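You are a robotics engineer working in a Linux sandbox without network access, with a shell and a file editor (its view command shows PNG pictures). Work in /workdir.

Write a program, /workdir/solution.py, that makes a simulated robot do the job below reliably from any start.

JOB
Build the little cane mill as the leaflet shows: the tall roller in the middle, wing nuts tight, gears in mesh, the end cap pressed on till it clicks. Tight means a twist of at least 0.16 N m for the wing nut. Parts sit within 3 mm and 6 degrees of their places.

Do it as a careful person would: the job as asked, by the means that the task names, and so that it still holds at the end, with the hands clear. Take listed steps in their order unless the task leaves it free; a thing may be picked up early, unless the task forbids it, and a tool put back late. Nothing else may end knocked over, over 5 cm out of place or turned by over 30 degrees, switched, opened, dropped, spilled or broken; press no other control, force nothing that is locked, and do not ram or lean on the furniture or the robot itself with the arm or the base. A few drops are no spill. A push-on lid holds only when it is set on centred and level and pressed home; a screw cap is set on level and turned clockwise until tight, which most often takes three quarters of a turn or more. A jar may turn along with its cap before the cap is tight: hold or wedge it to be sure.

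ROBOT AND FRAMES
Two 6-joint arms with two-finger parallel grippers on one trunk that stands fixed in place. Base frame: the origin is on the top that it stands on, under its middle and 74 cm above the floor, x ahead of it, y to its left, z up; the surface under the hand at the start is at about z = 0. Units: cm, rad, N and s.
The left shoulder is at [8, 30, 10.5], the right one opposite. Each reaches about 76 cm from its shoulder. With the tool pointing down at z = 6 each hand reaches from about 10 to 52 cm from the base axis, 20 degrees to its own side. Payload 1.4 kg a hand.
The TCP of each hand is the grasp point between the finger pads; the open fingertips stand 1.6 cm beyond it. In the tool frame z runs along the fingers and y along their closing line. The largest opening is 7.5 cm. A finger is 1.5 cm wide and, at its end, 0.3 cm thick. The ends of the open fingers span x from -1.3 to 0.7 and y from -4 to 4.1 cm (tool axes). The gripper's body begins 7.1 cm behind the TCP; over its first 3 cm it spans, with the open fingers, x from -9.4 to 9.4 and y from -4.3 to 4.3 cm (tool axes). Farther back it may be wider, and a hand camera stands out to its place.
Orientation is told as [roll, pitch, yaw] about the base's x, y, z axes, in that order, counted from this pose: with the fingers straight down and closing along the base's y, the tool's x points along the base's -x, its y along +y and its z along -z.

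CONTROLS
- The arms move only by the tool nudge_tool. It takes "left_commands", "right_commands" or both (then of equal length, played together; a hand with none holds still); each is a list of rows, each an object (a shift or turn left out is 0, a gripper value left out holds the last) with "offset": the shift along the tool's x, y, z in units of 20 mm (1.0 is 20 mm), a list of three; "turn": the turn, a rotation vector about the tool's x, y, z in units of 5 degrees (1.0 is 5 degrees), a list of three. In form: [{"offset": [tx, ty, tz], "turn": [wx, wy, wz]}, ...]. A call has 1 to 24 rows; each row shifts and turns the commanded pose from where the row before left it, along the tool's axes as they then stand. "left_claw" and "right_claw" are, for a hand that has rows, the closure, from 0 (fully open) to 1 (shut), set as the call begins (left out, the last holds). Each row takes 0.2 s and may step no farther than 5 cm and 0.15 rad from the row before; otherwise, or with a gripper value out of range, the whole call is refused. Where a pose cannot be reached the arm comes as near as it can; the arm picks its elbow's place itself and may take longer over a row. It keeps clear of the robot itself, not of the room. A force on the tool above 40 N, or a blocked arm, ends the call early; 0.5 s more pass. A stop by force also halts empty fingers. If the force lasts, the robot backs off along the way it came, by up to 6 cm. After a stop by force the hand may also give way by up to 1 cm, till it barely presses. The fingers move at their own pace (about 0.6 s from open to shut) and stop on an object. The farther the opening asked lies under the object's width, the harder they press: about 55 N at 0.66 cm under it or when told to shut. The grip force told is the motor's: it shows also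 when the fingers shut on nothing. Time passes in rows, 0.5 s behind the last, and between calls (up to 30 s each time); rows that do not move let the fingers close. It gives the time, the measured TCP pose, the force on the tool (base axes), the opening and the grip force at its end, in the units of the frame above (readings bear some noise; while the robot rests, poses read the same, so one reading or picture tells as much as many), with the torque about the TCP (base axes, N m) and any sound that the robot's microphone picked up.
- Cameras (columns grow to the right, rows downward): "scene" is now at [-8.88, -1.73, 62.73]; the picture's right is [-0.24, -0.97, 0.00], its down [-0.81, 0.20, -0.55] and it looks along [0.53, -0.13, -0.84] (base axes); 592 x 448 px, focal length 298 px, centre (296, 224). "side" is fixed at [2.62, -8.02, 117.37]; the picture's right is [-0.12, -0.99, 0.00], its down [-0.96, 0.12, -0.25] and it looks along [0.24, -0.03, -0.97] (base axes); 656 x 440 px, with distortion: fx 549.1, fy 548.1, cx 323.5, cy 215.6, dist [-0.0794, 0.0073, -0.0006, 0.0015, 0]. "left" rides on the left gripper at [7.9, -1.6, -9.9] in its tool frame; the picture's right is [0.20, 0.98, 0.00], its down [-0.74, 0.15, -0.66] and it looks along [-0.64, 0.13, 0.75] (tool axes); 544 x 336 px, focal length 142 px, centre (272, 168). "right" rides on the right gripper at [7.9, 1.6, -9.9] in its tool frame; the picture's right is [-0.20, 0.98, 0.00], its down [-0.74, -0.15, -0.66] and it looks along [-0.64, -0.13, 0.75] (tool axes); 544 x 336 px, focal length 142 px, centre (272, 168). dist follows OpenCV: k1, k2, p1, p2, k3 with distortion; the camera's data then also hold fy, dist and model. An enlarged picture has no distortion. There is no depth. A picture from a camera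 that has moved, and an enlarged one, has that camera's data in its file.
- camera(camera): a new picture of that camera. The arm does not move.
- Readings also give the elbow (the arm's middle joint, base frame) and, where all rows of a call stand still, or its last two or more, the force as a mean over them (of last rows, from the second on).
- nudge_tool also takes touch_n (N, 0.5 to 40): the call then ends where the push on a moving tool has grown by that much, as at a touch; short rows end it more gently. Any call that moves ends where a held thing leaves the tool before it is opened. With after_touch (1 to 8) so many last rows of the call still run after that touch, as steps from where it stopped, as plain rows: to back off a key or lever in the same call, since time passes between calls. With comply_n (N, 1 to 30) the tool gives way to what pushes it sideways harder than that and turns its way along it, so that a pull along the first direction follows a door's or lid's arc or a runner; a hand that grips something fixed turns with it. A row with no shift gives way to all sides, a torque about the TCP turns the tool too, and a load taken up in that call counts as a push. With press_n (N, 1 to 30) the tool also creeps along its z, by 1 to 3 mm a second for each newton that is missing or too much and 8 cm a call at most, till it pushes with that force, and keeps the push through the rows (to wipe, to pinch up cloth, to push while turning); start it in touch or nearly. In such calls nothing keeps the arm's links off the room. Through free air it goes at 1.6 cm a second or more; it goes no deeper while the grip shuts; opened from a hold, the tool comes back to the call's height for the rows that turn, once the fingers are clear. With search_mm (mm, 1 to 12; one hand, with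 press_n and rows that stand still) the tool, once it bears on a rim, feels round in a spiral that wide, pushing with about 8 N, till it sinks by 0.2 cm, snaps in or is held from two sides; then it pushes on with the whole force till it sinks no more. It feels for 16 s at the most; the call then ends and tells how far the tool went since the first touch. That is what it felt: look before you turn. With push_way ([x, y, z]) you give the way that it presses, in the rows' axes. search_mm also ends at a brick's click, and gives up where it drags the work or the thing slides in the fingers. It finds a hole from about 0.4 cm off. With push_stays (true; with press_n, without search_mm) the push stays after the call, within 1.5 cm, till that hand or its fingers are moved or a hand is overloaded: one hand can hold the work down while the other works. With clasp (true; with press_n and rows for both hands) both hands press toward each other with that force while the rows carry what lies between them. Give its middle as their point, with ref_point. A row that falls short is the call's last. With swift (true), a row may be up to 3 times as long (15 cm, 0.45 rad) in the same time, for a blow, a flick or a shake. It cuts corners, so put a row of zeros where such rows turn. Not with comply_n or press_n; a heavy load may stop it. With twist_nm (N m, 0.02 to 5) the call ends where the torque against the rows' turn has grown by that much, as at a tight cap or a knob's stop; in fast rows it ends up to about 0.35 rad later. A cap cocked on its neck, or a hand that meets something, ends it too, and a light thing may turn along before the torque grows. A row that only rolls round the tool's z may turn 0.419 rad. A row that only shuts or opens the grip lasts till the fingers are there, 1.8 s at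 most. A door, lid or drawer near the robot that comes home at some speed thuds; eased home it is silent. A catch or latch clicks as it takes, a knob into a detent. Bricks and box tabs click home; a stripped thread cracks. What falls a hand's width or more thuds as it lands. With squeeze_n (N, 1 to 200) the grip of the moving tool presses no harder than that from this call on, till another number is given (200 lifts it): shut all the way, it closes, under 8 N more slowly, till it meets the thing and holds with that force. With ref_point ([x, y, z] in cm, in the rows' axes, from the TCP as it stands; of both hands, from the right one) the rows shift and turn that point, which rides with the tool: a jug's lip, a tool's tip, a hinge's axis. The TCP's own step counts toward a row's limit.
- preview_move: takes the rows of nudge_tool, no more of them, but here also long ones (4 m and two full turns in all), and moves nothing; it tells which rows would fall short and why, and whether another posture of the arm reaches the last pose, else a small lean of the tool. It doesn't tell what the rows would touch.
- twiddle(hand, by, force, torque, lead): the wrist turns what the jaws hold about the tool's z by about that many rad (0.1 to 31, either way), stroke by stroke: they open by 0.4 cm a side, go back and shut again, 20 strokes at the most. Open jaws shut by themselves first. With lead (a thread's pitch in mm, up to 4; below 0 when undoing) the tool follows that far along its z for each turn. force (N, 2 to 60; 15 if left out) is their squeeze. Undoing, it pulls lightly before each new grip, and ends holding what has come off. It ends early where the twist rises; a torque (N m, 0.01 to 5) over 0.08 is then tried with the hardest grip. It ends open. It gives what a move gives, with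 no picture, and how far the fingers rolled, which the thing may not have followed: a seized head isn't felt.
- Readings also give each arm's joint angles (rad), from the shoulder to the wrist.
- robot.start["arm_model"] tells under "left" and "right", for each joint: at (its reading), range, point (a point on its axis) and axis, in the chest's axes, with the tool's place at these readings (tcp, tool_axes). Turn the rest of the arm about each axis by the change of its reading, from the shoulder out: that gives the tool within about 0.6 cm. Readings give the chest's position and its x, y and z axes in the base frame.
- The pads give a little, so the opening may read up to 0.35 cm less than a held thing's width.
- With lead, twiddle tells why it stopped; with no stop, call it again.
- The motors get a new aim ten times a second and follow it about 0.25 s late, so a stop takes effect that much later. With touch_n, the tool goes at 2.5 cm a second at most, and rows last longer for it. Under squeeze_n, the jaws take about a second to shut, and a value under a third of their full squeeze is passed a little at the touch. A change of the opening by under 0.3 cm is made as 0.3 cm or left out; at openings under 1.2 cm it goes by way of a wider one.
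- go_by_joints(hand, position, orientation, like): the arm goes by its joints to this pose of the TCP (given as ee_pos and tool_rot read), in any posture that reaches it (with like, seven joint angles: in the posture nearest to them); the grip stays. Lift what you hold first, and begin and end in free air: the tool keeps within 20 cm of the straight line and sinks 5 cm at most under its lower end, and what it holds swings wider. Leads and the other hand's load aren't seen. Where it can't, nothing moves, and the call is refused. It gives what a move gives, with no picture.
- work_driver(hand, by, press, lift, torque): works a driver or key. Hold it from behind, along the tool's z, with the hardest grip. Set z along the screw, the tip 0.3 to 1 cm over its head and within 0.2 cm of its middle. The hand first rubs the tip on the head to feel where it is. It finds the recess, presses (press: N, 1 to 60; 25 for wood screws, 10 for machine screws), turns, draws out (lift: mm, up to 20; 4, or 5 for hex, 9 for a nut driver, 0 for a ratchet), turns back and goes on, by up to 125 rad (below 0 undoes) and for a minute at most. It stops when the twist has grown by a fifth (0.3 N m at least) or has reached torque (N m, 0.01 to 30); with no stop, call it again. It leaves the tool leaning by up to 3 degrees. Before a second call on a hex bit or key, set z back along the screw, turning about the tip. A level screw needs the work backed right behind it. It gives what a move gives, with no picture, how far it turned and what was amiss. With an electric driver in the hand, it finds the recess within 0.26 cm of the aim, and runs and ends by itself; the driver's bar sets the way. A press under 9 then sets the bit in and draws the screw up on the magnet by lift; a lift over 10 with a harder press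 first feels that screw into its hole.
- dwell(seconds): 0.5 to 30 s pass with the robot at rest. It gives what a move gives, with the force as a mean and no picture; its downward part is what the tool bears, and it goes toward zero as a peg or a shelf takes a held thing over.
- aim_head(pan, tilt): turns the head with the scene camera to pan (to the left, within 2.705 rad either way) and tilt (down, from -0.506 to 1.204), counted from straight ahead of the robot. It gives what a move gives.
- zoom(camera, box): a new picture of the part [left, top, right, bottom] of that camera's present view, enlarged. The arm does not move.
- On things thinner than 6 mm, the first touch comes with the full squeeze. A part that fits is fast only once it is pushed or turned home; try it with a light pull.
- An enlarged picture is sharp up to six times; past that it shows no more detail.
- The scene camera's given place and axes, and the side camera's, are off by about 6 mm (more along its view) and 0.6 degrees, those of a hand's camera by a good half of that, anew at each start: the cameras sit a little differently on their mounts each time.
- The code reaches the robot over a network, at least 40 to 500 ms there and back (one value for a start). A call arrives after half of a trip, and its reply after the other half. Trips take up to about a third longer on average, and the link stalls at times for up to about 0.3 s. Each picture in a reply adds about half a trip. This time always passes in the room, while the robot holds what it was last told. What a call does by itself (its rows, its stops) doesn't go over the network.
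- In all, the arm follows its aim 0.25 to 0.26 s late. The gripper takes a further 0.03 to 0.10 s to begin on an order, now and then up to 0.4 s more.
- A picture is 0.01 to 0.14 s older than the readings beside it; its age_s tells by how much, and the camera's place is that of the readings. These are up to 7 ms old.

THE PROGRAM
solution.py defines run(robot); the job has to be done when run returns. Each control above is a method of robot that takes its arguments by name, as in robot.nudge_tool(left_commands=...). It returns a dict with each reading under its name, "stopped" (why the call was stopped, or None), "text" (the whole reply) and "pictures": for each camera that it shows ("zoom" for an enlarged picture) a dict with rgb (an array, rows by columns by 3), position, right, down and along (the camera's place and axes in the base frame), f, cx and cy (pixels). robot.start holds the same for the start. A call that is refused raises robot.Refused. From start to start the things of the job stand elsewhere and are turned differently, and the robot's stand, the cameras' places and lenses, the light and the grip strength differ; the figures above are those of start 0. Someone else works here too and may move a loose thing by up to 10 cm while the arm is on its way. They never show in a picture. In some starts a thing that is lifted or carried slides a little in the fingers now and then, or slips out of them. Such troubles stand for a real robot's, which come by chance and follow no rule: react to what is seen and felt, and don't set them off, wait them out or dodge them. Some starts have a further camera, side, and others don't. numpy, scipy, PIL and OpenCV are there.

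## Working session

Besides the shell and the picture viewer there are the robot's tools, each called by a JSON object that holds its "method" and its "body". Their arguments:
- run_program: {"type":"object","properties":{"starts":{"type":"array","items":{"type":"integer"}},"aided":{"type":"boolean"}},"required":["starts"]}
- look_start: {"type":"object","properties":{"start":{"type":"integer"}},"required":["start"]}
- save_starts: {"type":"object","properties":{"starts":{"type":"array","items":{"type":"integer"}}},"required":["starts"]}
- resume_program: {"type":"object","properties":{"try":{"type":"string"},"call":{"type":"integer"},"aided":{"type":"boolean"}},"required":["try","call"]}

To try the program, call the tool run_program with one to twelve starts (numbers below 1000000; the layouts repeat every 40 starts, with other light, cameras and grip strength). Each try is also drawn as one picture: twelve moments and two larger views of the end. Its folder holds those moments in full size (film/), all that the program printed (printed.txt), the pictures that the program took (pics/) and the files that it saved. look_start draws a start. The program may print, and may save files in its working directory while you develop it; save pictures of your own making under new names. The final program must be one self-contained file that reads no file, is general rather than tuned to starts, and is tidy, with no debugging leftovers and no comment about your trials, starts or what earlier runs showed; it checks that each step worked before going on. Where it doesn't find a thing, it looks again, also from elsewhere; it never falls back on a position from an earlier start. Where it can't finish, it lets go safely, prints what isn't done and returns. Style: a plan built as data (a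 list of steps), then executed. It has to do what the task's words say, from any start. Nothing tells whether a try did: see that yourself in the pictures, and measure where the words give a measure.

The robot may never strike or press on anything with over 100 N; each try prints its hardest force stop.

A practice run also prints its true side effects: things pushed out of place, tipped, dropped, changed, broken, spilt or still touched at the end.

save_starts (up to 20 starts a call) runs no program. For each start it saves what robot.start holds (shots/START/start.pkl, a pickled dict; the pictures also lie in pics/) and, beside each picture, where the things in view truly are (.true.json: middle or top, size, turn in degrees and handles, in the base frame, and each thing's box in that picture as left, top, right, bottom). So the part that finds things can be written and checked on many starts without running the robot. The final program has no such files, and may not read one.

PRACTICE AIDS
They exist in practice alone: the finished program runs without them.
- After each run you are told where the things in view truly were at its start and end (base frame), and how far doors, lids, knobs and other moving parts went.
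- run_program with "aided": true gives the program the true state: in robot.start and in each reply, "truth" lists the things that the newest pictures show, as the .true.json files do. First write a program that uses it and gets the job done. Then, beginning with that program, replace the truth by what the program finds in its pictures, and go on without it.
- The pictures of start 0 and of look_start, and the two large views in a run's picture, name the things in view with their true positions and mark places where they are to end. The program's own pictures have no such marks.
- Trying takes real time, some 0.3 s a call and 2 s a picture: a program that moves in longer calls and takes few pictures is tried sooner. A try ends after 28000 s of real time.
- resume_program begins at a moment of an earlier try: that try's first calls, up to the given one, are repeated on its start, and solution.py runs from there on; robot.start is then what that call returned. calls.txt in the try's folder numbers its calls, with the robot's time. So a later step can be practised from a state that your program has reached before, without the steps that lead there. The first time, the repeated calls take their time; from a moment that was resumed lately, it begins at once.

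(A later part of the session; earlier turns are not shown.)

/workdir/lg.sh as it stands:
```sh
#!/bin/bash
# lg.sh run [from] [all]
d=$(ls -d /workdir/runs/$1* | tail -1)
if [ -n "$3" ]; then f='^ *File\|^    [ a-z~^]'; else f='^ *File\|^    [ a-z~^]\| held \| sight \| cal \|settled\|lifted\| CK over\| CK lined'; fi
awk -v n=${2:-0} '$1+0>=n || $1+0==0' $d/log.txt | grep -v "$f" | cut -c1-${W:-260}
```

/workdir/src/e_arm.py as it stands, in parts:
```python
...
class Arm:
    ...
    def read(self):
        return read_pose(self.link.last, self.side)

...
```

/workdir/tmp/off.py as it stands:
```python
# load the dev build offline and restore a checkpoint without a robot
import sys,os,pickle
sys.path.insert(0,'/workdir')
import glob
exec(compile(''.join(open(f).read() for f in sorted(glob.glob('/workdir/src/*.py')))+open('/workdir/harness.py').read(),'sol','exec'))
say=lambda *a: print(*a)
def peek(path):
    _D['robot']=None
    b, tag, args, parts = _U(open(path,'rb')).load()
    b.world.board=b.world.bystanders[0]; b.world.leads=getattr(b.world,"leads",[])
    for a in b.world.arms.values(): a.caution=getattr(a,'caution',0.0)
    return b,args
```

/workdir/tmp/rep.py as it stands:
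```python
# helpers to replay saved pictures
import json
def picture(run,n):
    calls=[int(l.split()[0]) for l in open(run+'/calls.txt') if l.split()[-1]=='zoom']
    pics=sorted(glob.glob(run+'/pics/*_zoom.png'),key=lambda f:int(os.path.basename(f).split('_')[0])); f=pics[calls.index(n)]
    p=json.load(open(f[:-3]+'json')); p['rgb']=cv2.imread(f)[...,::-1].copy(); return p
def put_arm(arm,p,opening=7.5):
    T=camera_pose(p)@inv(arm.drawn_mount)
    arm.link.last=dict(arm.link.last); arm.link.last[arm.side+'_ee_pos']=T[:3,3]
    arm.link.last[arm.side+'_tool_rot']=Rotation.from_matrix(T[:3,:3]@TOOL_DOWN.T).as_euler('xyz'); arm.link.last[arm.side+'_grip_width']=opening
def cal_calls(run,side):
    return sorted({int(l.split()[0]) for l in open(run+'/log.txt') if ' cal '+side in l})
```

{"method": "run_program", "body": {"starts": [211,213,206,234,235,215,218,224], "aided": true}}

```text
start 211: the program ran to its end; ended at 2264 s after 1919 calls; force stops 0; side effects: none; picture: runs/051_start211/film.png
truly, at the start (base frame, cm): bronze bush middle [40.6, 25.3, 2.4], turned -26.0 degrees; side roller middle [51.1, 24.9, 7.1], turned 158.0 degrees; iron gear middle [40.5, -58.9, 1.2], turned 4.0 degrees; bronze bush middle [14.6, 7.1, 1.2], turned 110.0 degrees; king roller middle [56.2, -0.9, 2.3], turned 175.0 degrees; iron gear middle [34.9, -33.6, 2.4], turned -4.0 degrees; bronze bush middle [42.2, -3.3, 2.4], turned -87.0 degrees; side roller middle [52.4, 18.1, 7.1], turned -175.0 degrees; iron gear middle [42.8, -31.9, 2.4], turned 83.0 degrees; spacer tube middle [27.0, 16.0, 5.0], turned -90.0 degrees; spacer tube middle [27.0, 8.0, 5.0], turned -90.0 degrees; bridge plate middle [47.5, -12.0, 2.5], turned -90.0 degrees;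 mill crank middle [41.8, -47.1, 4.7], turned -179.0 degrees; wing nut middle [18.1, -29.1, 1.1], turned 8.0 degrees; wing nut middle [22.3, -51.5, 2.3], turned -122.0 degrees; end cap middle [22.1, -41.9, 2.0], turned 0.0 degrees
truly, at the end (base frame, cm): bronze bush middle [32.6, -16.9, 3.5], turned -84.0 degrees; side roller middle [32.5, -7.0, 8.5], turned 73.0 degrees; iron gear middle [32.5, -7.0, 13.5], turned 75.0 degrees; bronze bush middle [32.5, -6.9, 3.5], turned -70.0 degrees; king roller middle [32.5, -11.9, 10.2], turned 148.0 degrees; iron gear middle [32.6, -17.0, 13.5], turned 45.0 degrees; bronze bush middle [32.5, -11.9, 3.5], turned -86.0 degrees; side roller middle [32.6, -16.9, 8.5], turned 167.0 degrees; iron gear middle [32.5, -11.9, 13.5], turned 150.0 degrees; spacer tube middle [32.6, -1.1, 7.5], turned -105.0 degrees; spacer tube middle [32.5, -22.7, 7.5], turned -132.0 degrees; bridge plate middle [32.6, -11.9, 11.8], turned -90.0 degrees; mill crank middle [34.8, -23.7, 2.4], turned 16.0 degrees; wing nut middle [32.5, -1.2, 13.3], turned -47.0 degrees; wing nut middle [32.5, -22.8, 13.3], turned -144.0 degrees; end cap middle [22.1, -41.9, 2.0], turned 0.0 degrees
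Stopped: no crank is in sight. Not done: put on the crank; press on the end cap.

start 213: the program ran to its end; ended at 1699 s after 1150 calls; force stops 0; side effects: none; picture: runs/051_start213/film.png
truly, at the start (base frame, cm): bronze bush middle [38.6, 16.3, 2.4], turned -69.0 degrees; side roller middle [45.4, 21.6, 7.1], turned 119.0 degrees; iron gear middle [50.1, -43.2, 2.4], turned 178.0 degrees; bronze bush middle [17.9, -13.6, 1.2], turned -156.0 degrees; king roller middle [46.5, -2.0, 8.9], turned -90.0 degrees; iron gear middle [38.4, -69.7, 1.2], turned -104.0 degrees; bronze bush middle [21.9, 11.5, 2.4], turned 98.0 degrees; side roller middle [51.7, 16.3, 3.5], turned -27.0 degrees; iron gear middle [46.9, -64.1, 2.4], turned -87.0 degrees; spacer tube middle [27.0, 6.0, 5.0], turned -90.0 degrees; spacer tube middle [27.0, -2.0, 5.0], turned -90.0 degrees; bridge plate middle [47.5, -22.0, 2.5], turned -90.0 degrees; mill crank middle [36.2, -53.0, 4.7], turned -118.0 degrees; wing nut middle [16.9, -45.3, 0.9], turned 128.0 degrees; wing nut middle [23.7, -56.2, 2.3], turned 171.0 degrees; end cap middle [27.5, -63.1, 2.0], turned -64.0 degrees
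truly, at the end (base frame, cm): bronze bush middle [32.5, -17.0, 3.5], turned -113.0 degrees; side roller middle [32.6, -27.0, 8.5], turned 78.0 degrees; iron gear middle [32.6, -21.9, 13.5], turned -90.0 degrees; bronze bush middle [32.5, -22.0, 3.5], turned 145.0 degrees; king roller middle [32.6, -22.0, 10.2], turned -89.0 degrees; iron gear middle [32.6, -27.0, 13.5], turned -44.0 degrees; bronze bush middle [32.5, -27.0, 3.5], turned 22.0 degrees; side roller middle [32.5, -16.9, 8.5], turned -163.0 degrees; iron gear middle [32.5, -16.9, 13.5], turned 15.0 degrees; spacer tube middle [32.5, -11.1, 7.5], turned -103.0 degrees; spacer tube middle [32.5, -32.8, 7.5], turned -148.0 degrees; bridge plate middle [32.5, -21.9, 11.8], turned -90.0 degrees; mill crank middle [38.5, -18.4, 17.8], turned 31.0 degrees; wing nut middle [32.5, -11.2, 13.3], turned -127.0 degrees; wing nut middle [32.5, -32.8, 13.3], turned -177.0 degrees; end cap middle [32.7, -21.9, 17.5], turned -17.0 degrees
The mill is built.

start 206: the program ran to its end; ended at 1798 s after 1203 calls; force stops 0; side effects: none; picture: runs/051_start206/film.png
truly, at the start (base frame, cm): bronze bush middle [34.3, 17.9, 2.4], turned 123.0 degrees; side roller middle [41.7, 20.8, 7.1], turned -95.0 degrees; iron gear middle [49.7, -40.8, 2.4], turned -78.0 degrees; bronze bush middle [36.6, 0.1, 2.4], turned 14.0 degrees; king roller middle [52.5, -12.3, 3.5], turned 3.0 degrees; iron gear middle [46.5, -51.0, 2.4], turned -90.0 degrees; bronze bush middle [18.8, 6.5, 1.2], turned 134.0 degrees; side roller middle [52.0, 9.3, 7.1], turned 112.0 degrees; iron gear middle [45.0, -58.7, 2.4], turned 76.0 degrees; spacer tube middle [27.0, 6.0, 5.0], turned -90.0 degrees; spacer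 tube middle [27.0, -2.0, 5.0], turned -90.0 degrees; bridge plate middle [47.5, -22.0, 2.5], turned -90.0 degrees; mill crank middle [33.6, -53.5, 4.7], turned -133.0 degrees; wing nut middle [18.8, -21.5, 1.5], turned 180.0 degrees; wing nut middle [17.2, -62.7, 0.8], turned -79.0 degrees; end cap middle [28.5, -67.5, 0.8], turned -2.0 degrees
truly, at the end (base frame, cm): bronze bush middle [32.5, -27.0, 3.5], turned 13.0 degrees; side roller middle [32.6, -17.0, 8.5], turned -162.0 degrees; iron gear middle [32.5, -22.0, 13.5], turned -93.0 degrees; bronze bush middle [32.5, -22.0, 3.5], turned 0.0 degrees; king roller middle [32.5, -22.0, 10.2], turned -30.0 degrees; iron gear middle [32.5, -27.0, 13.5], turned -75.0 degrees; bronze bush middle [32.5, -17.0, 3.5], turned 72.0 degrees; side roller middle [32.5, -27.0, 8.5], turned 161.0 degrees; iron gear middle [32.5, -17.0, 13.5], turned 136.0 degrees; spacer tube middle [32.5, -11.1, 7.5], turned -103.0 degrees; spacer tube middle [32.6, -32.8, 7.5], turned -148.0 degrees; bridge plate middle [32.5, -22.0, 11.8], turned 90.0 degrees; mill crank middle [38.5, -18.6, 17.8], turned 30.0 degrees; wing nut middle [32.5, -32.8, 13.3], turned 7.0 degrees; wing nut middle [32.5, -11.2, 13.3], turned 28.0 degrees; end cap middle [32.6, -21.9, 17.5], turned 103.0 degrees
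The mill is built.

start 234: the program ran to its end; ended at 1590 s after 1167 calls; force stops 0; side effects: none; picture: runs/051_start234/film.png
truly, at the start (base frame, cm): bronze bush middle [29.1, 34.1, 2.4], turned -49.0 degrees; side roller middle [41.9, 35.5, 7.1], turned 97.0 degrees; iron gear middle [41.5, -27.0, 2.4], turned -90.0 degrees; bronze bush middle [36.6, 29.6, 2.4], turned 38.0 degrees; king roller middle [41.5, 13.0, 8.9], turned -90.0 degrees; iron gear middle [43.5, -40.5, 2.4], turned 157.0 degrees; bronze bush middle [27.8, 10.6, 2.4], turned 170.0 degrees; side roller middle [47.4, 22.7, 7.1], turned -147.0 degrees; iron gear middle [34.3, -49.2, 2.4], turned 61.0 degrees; spacer tube middle [22.0, 21.0, 5.0], turned -90.0 degrees; spacer tube middle [22.0, 13.0, 5.0], turned -90.0 degrees; bridge plate middle [42.5, -7.0, 2.5], turned -90.0 degrees; mill crank middle [38.8, -33.4, 4.7], turned -1.0 degrees; wing nut middle [13.1, -20.5, 1.1], turned 54.0 degrees; wing nut middle [11.9, -42.1, 0.9], turned 84.0 degrees; end cap middle [21.6, -46.7, 2.0], turned 145.0 degrees
truly, at the end (base frame, cm): bronze bush middle [27.5, -6.9, 3.5], turned -111.0 degrees; side roller middle [27.6, -11.9, 8.5], turned -12.0 degrees; iron gear middle [27.6, -6.9, 13.5], turned -30.0 degrees; bronze bush middle [27.5, -2.0, 3.5], turned 9.0 degrees; king roller middle [27.6, -6.9, 10.2], turned -90.0 degrees; iron gear middle [27.5, -1.9, 13.5], turned -164.0 degrees; bronze bush middle [27.5, -11.9, 3.5], turned 149.0 degrees; side roller middle [27.5, -2.0, 8.5], turned 137.0 degrees; iron gear middle [27.6, -11.9, 13.5], turned 106.0 degrees; spacer tube middle [27.6, 3.8, 7.5], turned -118.0 degrees; spacer tube middle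 [27.5, -17.8, 7.5], turned -135.0 degrees; bridge plate middle [27.5, -6.9, 11.8], turned -90.0 degrees; mill crank middle [33.6, -3.5, 17.8], turned 30.0 degrees; wing nut middle [27.5, 3.8, 13.3], turned 45.0 degrees; wing nut middle [27.5, -17.8, 13.3], turned 51.0 degrees; end cap middle [27.6, -6.8, 17.5], turned -111.0 degrees
The mill is built.

start 235: the program ran to its end; ended at 1579 s after 1166 calls; force stops 0; side effects: none; picture: runs/051_start235/film.png
truly, at the start (base frame, cm): bronze bush middle [28.9, 42.9, 1.2], turned 61.0 degrees; side roller middle [48.7, 30.8, 5.9], turned -155.0 degrees; iron gear middle [38.3, -36.8, 2.4], turned 116.0 degrees; bronze bush middle [12.5, 19.9, 1.2], turned 73.0 degrees; king roller middle [45.8, 10.4, 8.8], turned 0.0 degrees; iron gear middle [31.8, -50.6, 2.4], turned 13.0 degrees; bronze bush middle [26.4, 26.9, 2.4], turned -107.0 degrees; side roller middle [46.9, 21.4, 7.1], turned -59.0 degrees; iron gear middle [41.6, -52.9, 1.9], turned -151.0 degrees; spacer tube middle [22.0, 21.0, 5.0], turned -90.0 degrees; spacer tube middle [22.0, 13.0, 5.0], turned -90.0 degrees; bridge plate middle [42.5, -7.0, 2.5], turned -90.0 degrees; mill crank middle [31.5, -35.7, 4.7], turned -90.0 degrees; wing nut middle [15.5, -29.6, 2.3], turned -116.0 degrees; wing nut middle [19.0, -38.3, 2.3], turned -111.0 degrees; end cap middle [22.9, -52.6, 0.8], turned -88.0 degrees
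truly, at the end (base frame, cm): bronze bush middle [27.5, -1.9, 3.5], turned -46.0 degrees; side roller middle [27.5, -11.9, 8.5], turned 106.0 degrees; iron gear middle [27.5, -11.9, 13.5], turned 164.0 degrees; bronze bush middle [27.5, -11.9, 3.5], turned -49.0 degrees; king roller middle [27.5, -7.0, 10.2], turned -30.0 degrees; iron gear middle [27.5, -7.0, 13.5], turned 90.0 degrees; bronze bush middle [27.5, -7.0, 3.5], turned -150.0 degrees; side roller middle [27.5, -1.9, 8.5], turned -134.0 degrees; iron gear middle [27.5, -1.8, 13.5], turned -15.0 degrees; spacer tube middle [27.6, 3.8, 7.5], turned -135.0 degrees; spacer tube middle [27.5, -17.8, 7.5], turned -135.0 degrees; bridge plate middle [27.5, -6.9, 11.8], turned -90.0 degrees; mill crank middle [33.5, -3.6, 17.8], turned 30.0 degrees; wing nut middle [27.5, 3.8, 13.3], turned -133.0 degrees; wing nut middle [27.5, -17.8, 13.3], turned -39.0 degrees; end cap middle [27.5, -7.0, 17.5], turned 46.0 degrees
The mill is built.

start 215: the program ran to its end; ended at 1665 s after 1245 calls; force stops 0; side effects: none; picture: runs/051_start215/film.png
truly, at the start (base frame, cm): bronze bush middle [46.2, 33.0, 1.2], turned -63.0 degrees; side roller middle [36.8, 26.6, 7.1], turned -157.0 degrees; iron gear middle [46.5, -32.0, 2.4], turned -90.0 degrees; bronze bush middle [18.8, 12.3, 1.2], turned 14.0 degrees; king roller middle [46.5, 8.0, 8.9], turned -90.0 degrees; iron gear middle [35.9, -57.2, 2.1], turned 25.0 degrees; bronze bush middle [27.4, 20.0, 2.4], turned -2.0 degrees; side roller middle [46.5, 17.0, 7.2], turned -90.0 degrees; iron gear middle [44.9, -58.6, 1.8], turned 161.0 degrees; spacer tube middle [27.0, 16.0, 5.0], turned -90.0 degrees; spacer tube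 middle [27.0, 8.0, 5.0], turned -90.0 degrees; bridge plate middle [47.5, -12.0, 2.5], turned -90.0 degrees; mill crank middle [36.5, -40.7, 4.7], turned -90.0 degrees; wing nut middle [17.1, -23.0, 0.9], turned 94.0 degrees; wing nut middle [24.8, -57.4, 1.1], turned -18.0 degrees; end cap middle [23.7, -49.3, 2.0], turned -31.0 degrees
truly, at the end (base frame, cm): bronze bush middle [32.4, -7.0, 3.5], turned 27.0 degrees; side roller middle [32.4, -7.0, 8.5], turned 128.0 degrees; iron gear middle [46.5, -32.0, 2.4], turned -90.0 degrees; bronze bush middle [32.4, -11.9, 3.5], turned 151.0 degrees; king roller middle [32.4, -11.9, 10.2], turned 135.0 degrees; iron gear middle [35.9, -57.2, 2.0], turned 25.0 degrees; bronze bush middle [32.5, -17.0, 3.5], turned -33.0 degrees; side roller middle [32.5, -16.9, 8.5], turned -105.0 degrees; iron gear middle [44.9, -58.7, 1.8], turned 161.0 degrees; spacer tube middle [32.4, -1.2, 7.6], turned 140.0 degrees; spacer tube middle [32.5, -22.8, 7.5], turned -134.0 degrees; bridge plate middle [32.5, -12.0, 11.8], turned -90.0 degrees; mill crank middle [36.5, -40.7, 4.7], turned -90.0 degrees; wing nut middle [38.9, -40.9, 2.8], turned 31.0 degrees; wing nut middle [32.5, -22.8, 13.3], turned -57.0 degrees; end cap middle [23.7, -49.3, 2.0], turned -31.0 degrees
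Stopped: no wing nut is within reach. Not done: start the left wing nut; tighten the left wing nut; put on the middle gear; mesh the right gear; mesh the left gear; put on the crank; press on the end cap.

start 218: the program ran to its end; ended at 1653 s after 1165 calls; force stops 0; side effects: none; picture: runs/051_start218/film.png
truly, at the start (base frame, cm): bronze bush middle [31.9, 43.2, 1.2], turned -165.0 degrees; side roller middle [53.7, 28.5, 5.9], turned -61.0 degrees; iron gear middle [44.7, -29.4, 2.4], turned 146.0 degrees; bronze bush middle [13.1, 10.0, 1.2], turned 13.0 degrees; king roller middle [57.7, 23.8, 2.5], turned 112.0 degrees; iron gear middle [38.1, -44.3, 2.4], turned 85.0 degrees; bronze bush middle [21.3, 33.9, 2.4], turned -131.0 degrees; side roller middle [46.5, 27.0, 7.2], turned -90.0 degrees; iron gear middle [46.5, -40.0, 2.4], turned -90.0 degrees; spacer tube middle [27.0, 26.0, 5.0], turned -90.0 degrees; spacer tube middle [27.0, 18.0, 5.0], turned -90.0 degrees; bridge plate middle [47.5, -2.0, 2.5], turned -90.0 degrees; mill crank middle [32.9, -25.2, 4.7], turned 62.0 degrees; wing nut middle [17.9, -23.0, 1.1], turned -1.0 degrees; wing nut middle [21.1, -41.8, 2.3], turned 75.0 degrees; end cap middle [25.9, -47.8, 0.8], turned -107.0 degrees
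truly, at the end (base frame, cm): bronze bush middle [32.5, -7.0, 3.5], turned -13.0 degrees; side roller middle [32.6, 3.0, 8.5], turned -162.0 degrees; iron gear middle [32.5, -1.9, 13.5], turned -150.0 degrees; bronze bush middle [32.5, 3.0, 3.5], turned 12.0 degrees; king roller middle [32.5, -2.0, 10.2], turned 150.0 degrees; iron gear middle [32.5, -7.0, 13.5], turned 131.0 degrees; bronze bush middle [32.4, -2.0, 3.5], turned 148.0 degrees; side roller middle [32.4, -7.0, 8.5], turned -167.0 degrees; iron gear middle [32.6, 3.0, 13.5], turned -44.0 degrees; spacer tube middle [32.6, 8.8, 7.5], turned -135.0 degrees; spacer tube middle [32.5, -12.8, 7.5], turned -120.0 degrees; bridge plate middle [32.5, -2.0, 11.8], turned -90.0 degrees; mill crank middle [38.5, 1.6, 17.8], turned 30.0 degrees; wing nut middle [32.5, 8.8, 13.3], turned -27.0 degrees; wing nut middle [32.5, -12.8, 13.3], turned 142.0 degrees; end cap middle [32.6, -1.9, 17.5], turned 13.0 degrees
The mill is built.

start 224: the program ran to its end; ended at 1524 s after 1096 calls; force stops 0; side effects: none; picture: runs/051_start224/film.png
truly, at the start (base frame, cm): bronze bush middle [40.2, 29.5, 2.4], turned 1.0 degrees; side roller middle [38.0, 18.6, 3.5], turned -18.0 degrees; iron gear middle [48.5, -42.7, 2.4], turned 12.0 degrees; bronze bush middle [33.5, 4.5, 2.4], turned 162.0 degrees; king roller middle [46.5, 8.0, 8.9], turned -90.0 degrees; iron gear middle [36.0, -45.1, 2.4], turned 145.0 degrees; bronze bush middle [33.7, 17.5, 2.4], turned 87.0 degrees; side roller middle [61.7, 14.5, 2.3], turned -88.0 degrees; iron gear middle [37.6, -58.5, 1.8], turned -67.0 degrees; spacer tube middle [27.0, 16.0, 5.0], turned -90.0 degrees; spacer tube middle [27.0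, 8.0, 5.0], turned -90.0 degrees; bridge plate middle [47.5, -12.0, 2.5], turned -90.0 degrees; mill crank middle [33.6, -30.9, 4.7], turned 25.0 degrees; wing nut middle [18.2, -35.3, 1.1], turned -137.0 degrees; wing nut middle [24.2, -47.1, 2.3], turned -154.0 degrees; end cap middle [22.4, -42.0, 2.0], turned 124.0 degrees
truly, at the end (base frame, cm): bronze bush middle [32.5, -17.0, 3.5], turned 76.0 degrees; side roller middle [32.6, -17.0, 8.5], turned -167.0 degrees; iron gear middle [32.6, -17.0, 13.5], turned 75.0 degrees; bronze bush middle [32.5, -12.0, 3.5], turned 140.0 degrees; king roller middle [32.5, -11.9, 10.2], turned 149.0 degrees; iron gear middle [32.6, -11.9, 13.5], turned -151.0 degrees; bronze bush middle [32.5, -7.0, 3.5], turned 165.0 degrees; side roller middle [32.4, -7.0, 8.5], turned -102.0 degrees; iron gear middle [32.5, -7.0, 13.5], turned 16.0 degrees; spacer tube middle [32.6, -1.1, 7.5], turned -86.0 degrees; spacer tube middle [32.5, -22.8, 7.5], turned -132.0 degrees; bridge plate middle [32.5, -11.9, 11.8], turned -90.0 degrees; mill crank middle [38.6, -8.5, 17.8], turned 29.0 degrees; wing nut middle [32.5, -1.2, 13.3], turned 137.0 degrees; wing nut middle [32.5, -22.8, 13.3], turned -148.0 degrees; end cap middle [32.6, -11.8, 17.5], turned 153.0 degrees
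The mill is built.
```

```bash
cd /workdir; for d in runs/051*; do echo "== $d"; grep -a "TROUBLE\|shove\|eased" $d/log.txt | cut -c1-150 | head -12; grep -a -c "robot's body" $d/moves.txt; done
```

```text
== runs/051_start206
 644 1685   eased [-0.02 -0.03 -0.01] 0.1
 773 2480 shove right [-15.34 -40.69  -0.5 ] [-0.  -5.8  0. ] lean 0 ['0.4', '1.5', '1.5', '1.6', '1.6', '1.6', '1.6', '1.5', '1.6', '0.9']
 786 2520 shove right [-15.79 -45.37  -0.6 ] [5.8 0.  0. ] lean 0 ['0.7', '1.2', '0.8', '0.7', '0.7', '0.7', '0.7', '0.7', '0.7', '0.7', '0.7', '0.6',
 798 2542 TROUBLE the wing nut is no longer where it was 
0
== runs/051_start211
 528  966 TROUBLE the bush slipped out of the fingers 
 649 1155 TROUBLE the left arm fell short of its way (stopped in row 18 (left hand): the held thing left the tool; the commanded pose is now the measu
 652 1166 TROUBLE the bush slipped out of the fingers 
1111 2136   eased [-0.    0.03  0.05] 0.1
1592 3911 TROUBLE the right arm fell short of its way (stopped in row 9 (right hand): the held thing left the tool; the commanded pose is now the meas
1595 3919 TROUBLE the crank slipped out of the fingers 
1680 4022 TROUBLE no crank is in sight 
1759 4128 TROUBLE no crank is in sight 
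1840 4237 TROUBLE no crank is in sight 
1919 4342 TROUBLE no crank is in sight 
0
== runs/051_start213
 109  388 TROUBLE the bush is no longer where it was 
 589 1405   eased [-0.02  0.08  0.05] 0.4
 740 2229 TROUBLE the grip on the wing nut missed 
0
== runs/051_start215
 204  469 TROUBLE the bush slipped out of the fingers 
 603 1148   eased [0.02 0.01 0.06] 0.4
 713 1678 shove right [-15.41 -11.03  -0.46] [0.  3.3 0. ] lean 0 ['1.1', '1.8', '0.4', '0.6', '0.5', '0.2']
 725 1701 shove right [-15.77  -9.98  -0.5 ] [0.  5.8 0. ] lean 38 ['0.5', '0.7', '1.1', '0.8', '1.0', '0.0', '-0.2', '0.3', '0.0', '0.1']
 736 1733 shove right [-16.75  -6.86  -0.49] [0.  5.8 0. ] lean 0 ['0.5', '1.3', '1.0', '1.8', '2.3', '1.6', '2.1', '1.1', '1.2', '0.7', '0.1', '0.5',
 765 1840 TROUBLE the right arm fell short of its way (stopped in row 4 (right hand): the held thing left the tool; the commanded pose is now the meas
 769 1848 TROUBLE the wing nut slipped out of the fingers 
 881 2082 TROUBLE no wing nut is within reach 
1004 2361 TROUBLE no wing nut is within reach 
1123 2605 TROUBLE no wing nut is within reach 
1244 2875 TROUBLE no wing nut is within reach 
    self.shove(parts)
0
== runs/051_start218
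 686 1646   eased [-0.03 -0.03 -0.  ] 0.6
0
== runs/051_start224
 624 1436   eased [0.   0.08 0.07] 0.1
0
== runs/051_start234
 600 1370   eased [-0.05 -0.03  0.03] 0.5
 623 1478 TROUBLE the grip on the wing nut missed 
 779 2182 shove left [-14.39 -13.5   -0.22] [-0.  -3.3  0. ] lean 38 ['0.6']
0
== runs/051_start235
 594 1339   eased [-0.05  0.    0.02] 0.3
 989 2828 TROUBLE the right arm fell short of its way (stopped in row 4 (right hand): the held thing left the tool; the commanded pose is now the meas
 991 2832 TROUBLE the gear slipped out of the fingers 
0
```

```bash
cd /workdir && W=190 ./lg.sh 051_start211 0 all | awk '/CK step put on the crank/{f=1} f' | grep -v "still " | head -48
```

```text
1547 3760 CK step put on the crank
1551 3768 turn king roller ['-29:0.19', '-11:0.27', '-2:0.40', '-1:0.41', '-1:0.40', '17:0.21'] -> -1.3 [242, 279]
1551 3771 route put on the crank right 8.5 [  9.32 -35.12   3.64] tilt 1 w 1.50 lean 10 [ 2.48 -0.    2.12]
1555 3778 sight crank [0.61 0.55 0.85] [450, 174, 32] part [-0.01 -0.02 -0.02] tool [ 0.2   0.11 -0.16]
1559 3783 at grip None [-0.04 -0.02 -0.04] open 3.32/3.30 [-1.3, 0.1, -0.4]
1560 3797 gripped 1.51 of 1.50 53.7 [-0.5, -0.5, -0.9]
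1561 3808 lifted [-1.0, 0.2, -1.2] 1.51 [ 0.17 -0.03  3.22] [ 0.05  0.16 -0.31 -0.11  0.02  0.07]
1564 3810 held crank [0.73 0.  ] [0.73 0.53 0.  ] [242, 91, 0] place [-0.09  0.28 -0.04] [ 3.18 -0.27  0.17] tool [-0.09 -0.12  0.03] 0.1
1568 3819 held crank [0.65 0.  ] [0.65 0.5  0.43] [237, 239, 162] place [0.06 0.06 0.08] [2.26 0.74 0.07] tool [-0.18  0.03 -0.08] 0.5
1569 3821    down 0 [ 0.03 -0.02  2.01] [ 0.    0.13 -0.15] [-2.4, 0.3, 0.0] 
1570 3823    down 0 [-0.13  0.01  0.91] [-0.25  0.06 -0.53] [0.9, -0.5, 0.4] 
1571 3832    down 0 [-0.07  0.02  0.22] [-0.28 -0.11 -0.39] [1.0, -0.6, 11.5] 
1572 3846    down 0 [-0.07  0.02  0.22] [-0.28 -0.11 -0.39] [1.9, -1.5, 12.4] 
1573 3857    down 3 [-0.06  0.07  0.24] [-0.2  -0.09 -0.28] [-3.7, -0.8, 5.7] 
1575 3878 opened [ 0.06 -0.01 -0.08] [-0.34 -0.06  0.52]
1576 3880 route put on the crank right 2.5 [  2.  -24.    3.5] tilt 0 w 1.50 lean 20 [1.7  0.   2.05]
1582 3889 sight crank [0.59 0.48 0.47] [450, 450, 387] part [-0.3   0.    0.22] tool [0.04 0.16 0.2 ]
1586 3892 at grip None [-0.01  0.03  0.  ] open 3.21/3.30 [-0.9, -0.5, 0.8]
1587 3897 gripped 1.50 of 1.50 52.7 [0.5, 0.5, -0.6]
1588 3905 lifted [-0.9, 0.2, -2.4] 1.50 [-0.02  0.06  3.01] [ 0.09 -0.09  0.54 -0.54  0.01 -0.04]
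1591 3907 held crank [0.59 0.  ] [0.59 0.52 0.51] [258, 253, 133] place [-0.02  0.03  0.07] [ 0.39  0.99 -0.06] tool [-0.04 -0.05 -0.08] 0.6
1592 3911 TROUBLE the right arm fell short of its way (stopped in row 9 (right hand): the held thing left the tool; the commanded pose is now the measured one) 
1592 3911 CK step put on the crank
1595 3919    down 0 [-0.12 -0.1   1.95] [-0.41 -0.05  0.28] [-0.4, 0.4, 1.3] 
1595 3919 TROUBLE the crank slipped out of the fingers 
1595 3919 CK step put on the crank
1600 3929 mill 0.68 [246, 245] [-0.01  0.04 -0.  ] -0.05
1616 3939    [ -1.3 -15.5   1.2] crank score 0.18 worth -2.0 [  1.93 -14.26   4.06] 2
1632 3951    [ -1.  -15.5   1.2] crank score 0.15 worth -4.5 [  3.26 -14.56   3.2 ] 1
1645 3969    [ -1.  -15.5   1.2] crank score 0.19 worth -1.8 [  2.   -13.29   5.34] 4
1659 3992    [  8.  -13.1   1.2] crank score 0.07 worth -9.4 [ 9.46 -8.63  4.4 ] 0
1664 3999    [  0.2 -14.9   1.2] crank score 0.22 worth 1.5 [  2.59 -14.01   4.05] 1
1673 4011    [  8.3 -12.8   1.2] crank score 0.14 worth -6.1 [  4.11 -13.32   4.8 ] 2
1677 4018 CK step put on the crank
1680 4022 turn king roller ['-33:0.19', '-18:0.22', '-1:0.41', '-0:0.41', '1:0.41', '18:0.22'] -> -1.9 [242, 279]
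1680 4022 TROUBLE no crank is in sight 
1680 4022 CK step put on the crank
1682 4023 mill 0.67 [246, 245] [-0.01  0.04 -0.  ] -0.06
1698 4032    [ -1.3 -15.5   1.2] crank score 0.21 worth -0.7 [  2.27 -14.05   4.1 ] 1
1714 4045    [ -1.3 -15.5   1.2] crank score 0.22 worth 0.0 [  2.57 -13.92   4.12] 2
1726 4066    [ -1.  -15.5   1.2] crank score 0.21 worth -4.4 [  1.4  -13.05   6.02] 2
1738 4092    [  8.  -13.1   1.2] crank score 0.07 worth -9.5 [ 9.42 -8.67  4.29] 1
1743 4100    [  0.2 -15.2   1.2] crank score 0.22 worth 0.9 [  2.43 -14.07   3.95] 1
1752 4117    [  8.  -12.8   1.2] crank score 0.13 worth -7.3 [ 10.16 -13.82   3.76] 1
1756 4124 CK step put on the crank
1759 4128 turn king roller ['-37:0.20', '-14:0.23', '-0:0.41', '1:0.41', '1:0.41', '19:0.21'] -> -2.0 [242, 279]
1759 4128 TROUBLE no crank is in sight 
1759 4129 CK step put on the crank
```

```bash
cd /workdir && ls runs/051_start211/film runs/051_start215/film | head -40; python3 - <<'E'
import cv2,glob,os
exec(open('tmp/off.py').read()); exec(open('tmp/rep.py').read())
a=[picture('runs/051_start211',n)['rgb'][...,::-1] for n in (1615,1616)]
L=[l.split() for l in open('runs/051_start215/calls.txt')]
print([ (l[0],l[-1]) for l in L[768:800] if l[-1]!='zoom'])
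cv2.imwrite('tmp/v.png',np.hstack([x[:440] for x in a]))
E
W=190 ./lg.sh 051_start215 765 all | grep -v "still " | head -24
```

```text
runs/051_start211/film:
00_0s.png
01_73s.png
02_168s.png
03_347s.png
04_626s.png
05_830s.png
06_935s.png
07_1216s.png
08_1465s.png
09_1720s.png
10_1982s.png
11_2264s.png

runs/051_start215/film:
00_0s.png
01_55s.png
02_110s.png
03_227s.png
04_323s.png
05_466s.png
06_604s.png
07_699s.png
08_829s.png
09_1098s.png
10_1393s.png
11_1665s.png
[('769', 'nudge_tool'), ('770', 'nudge_tool'), ('771', 'nudge_tool')]
 765 1840 TROUBLE the right arm fell short of its way (stopped in row 4 (right hand): the held thing left the tool; the commanded pose is now the measured one) 
 765 1840 CK step start the left wing nut
 769 1848    down 0 [ 0.1  -0.04  1.76] [-0.05 -0.17 -0.26] [-0.7, -0.7, 1.5] 
 769 1848 TROUBLE the wing nut slipped out of the fingers 
 769 1848 CK step start the left wing nut
 773 1853 mill 0.70 [257, 304] [-0.02  0.01 -0.  ] -0.06
 797 1872    [  6.8 -28.7   1.2] wing nut score 0.30 worth -3.3 [  6.72 -28.72   2.52] 21
 799 1877    [-5.8 19.9  1.2] wing nut score 0.09 worth -5.2 [-6.08 19.8   1.31] 52
 801 1882    [-6.1 27.7  1.2] wing nut score 0.11 worth -3.9 [-6.   26.98  1.52] 123
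 817 1901    [  6.8 -28.7   1.2] wing nut score 0.27 worth -4.3 [  6.71 -28.71   2.54] 21
 819 1906    [-6.1 19.9  1.2] wing nut score 0.10 worth -4.5 [-6.14 19.06  1.62] 121
 821 1911    [-6.1 27.7  1.2] wing nut score 0.11 worth -3.8 [-5.9  27.03  1.31] 124
 835 1935    [-6.1 27.7  1.2] wing nut score 0.10 worth -6.3 [-5.98 27.02  1.49] 124
 838 1943    [-6.1 19.9  1.2] wing nut score 0.09 worth -8.7 [-7.55 18.87  0.74] 120
 846 1963    [-6.1 20.5  1.2] wing nut score 0.11 worth -6.8 [-6.09 19.83  0.47] 91
 849 1972    [-6.1 28.3  1.2] wing nut score 0.09 worth -7.9 [-6.19 27.73  1.46] 49
 857 1988    [  6.5 -29.    1.2] wing nut score 0.47 worth 6.0 [  6.44 -29.19   0.9 ] 174
 860 1994    [ 21.2 -32.6   0. ] wing nut score 0.27 worth -0.1 [ 21.88 -32.32   2.07] 120
 866 2008    [ 21.8 -32.    0. ] wing nut score 0.20 worth -3.6 [ 21.93 -32.15  -0.2 ] 41
 873 2026    [-5.2 20.2  1.2] wing nut score 0.10 worth -7.9 [-6.08 19.88  1.14] 22
 876 2034    [-5.2 27.7  1.2] wing nut score 0.09 worth -8.6 [-5.71 26.92  1.35] 123
 881 2044    [-5.2 28.3  1.2] wing nut score 0.09 worth -7.9 [-5.93 27.    1.41] 123
 881 2044 CK step start the left wing nut
 881 2082 TROUBLE no wing nut is within reach 
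```

View /workdir/tmp/v.png

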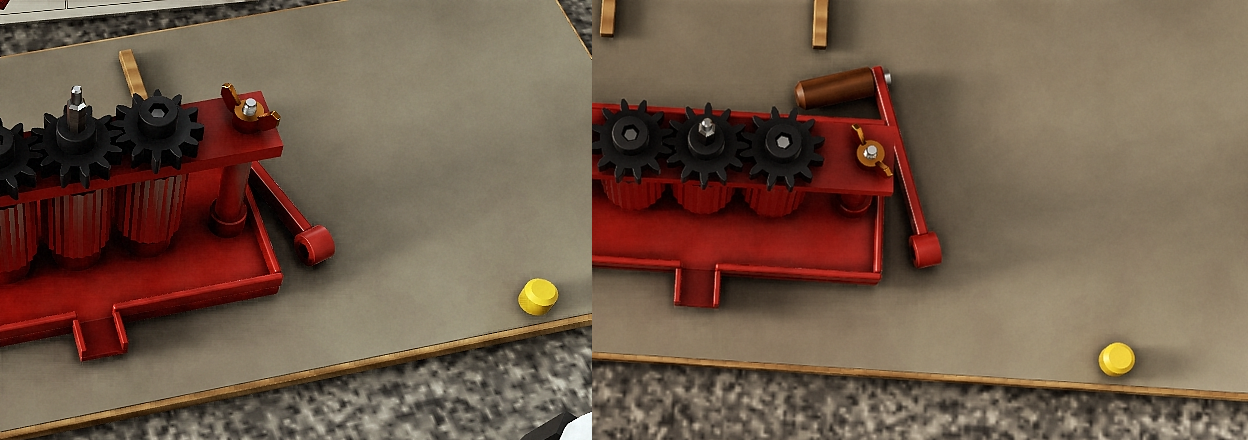

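```bash
cd /workdir && python3 - <<'E'
import cv2,glob,os
exec(open('tmp/off.py').read()); exec(open('tmp/rep.py').read())
a=[picture('runs/051_start215',n)['rgb'][...,::-1] for n in (855,856,857)]
cv2.imwrite('tmp/v.png',np.hstack([x[x.shape[0]//2-150:x.shape[0]//2+150,x.shape[1]//2-180:x.shape[1]//2+180] for x in a]))
E
grep -a -B1 -A3 "left the tool" runs/04[1-4]*/log.txt runs/051*/log.txt | grep -a "TROUBLE the .* slipped" | cut -c1-120; grep -a "slipped" runs/04[1-4]*/log.txt | grep -a TROUBLE | cut -c1-110
```

```text
runs/042_start126/log.txt- 754 2658 TROUBLE the wing nut slipped out of the fingers 
runs/044_start175/log.txt- 125  449 TROUBLE the bush slipped out of the fingers 
runs/051_start211/log.txt- 652 1166 TROUBLE the bush slipped out of the fingers 
runs/051_start211/log.txt-1595 3919 TROUBLE the crank slipped out of the fingers 
runs/051_start215/log.txt- 769 1848 TROUBLE the wing nut slipped out of the fingers 
runs/051_start235/log.txt- 991 2832 TROUBLE the gear slipped out of the fingers 
runs/042_start126/log.txt: 754 2658 TROUBLE the wing nut slipped out of the fingers 
runs/044_start171/log.txt: 305  870 TROUBLE the bush slipped out of the fingers 
runs/044_start175/log.txt: 125  449 TROUBLE the bush slipped out of the fingers 
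runs/044_start175/log.txt: 221  609 TROUBLE the bush slipped out of the fingers 
runs/044_start175/log.txt:1326 3663 TROUBLE the crank slipped out of the fingers 
```

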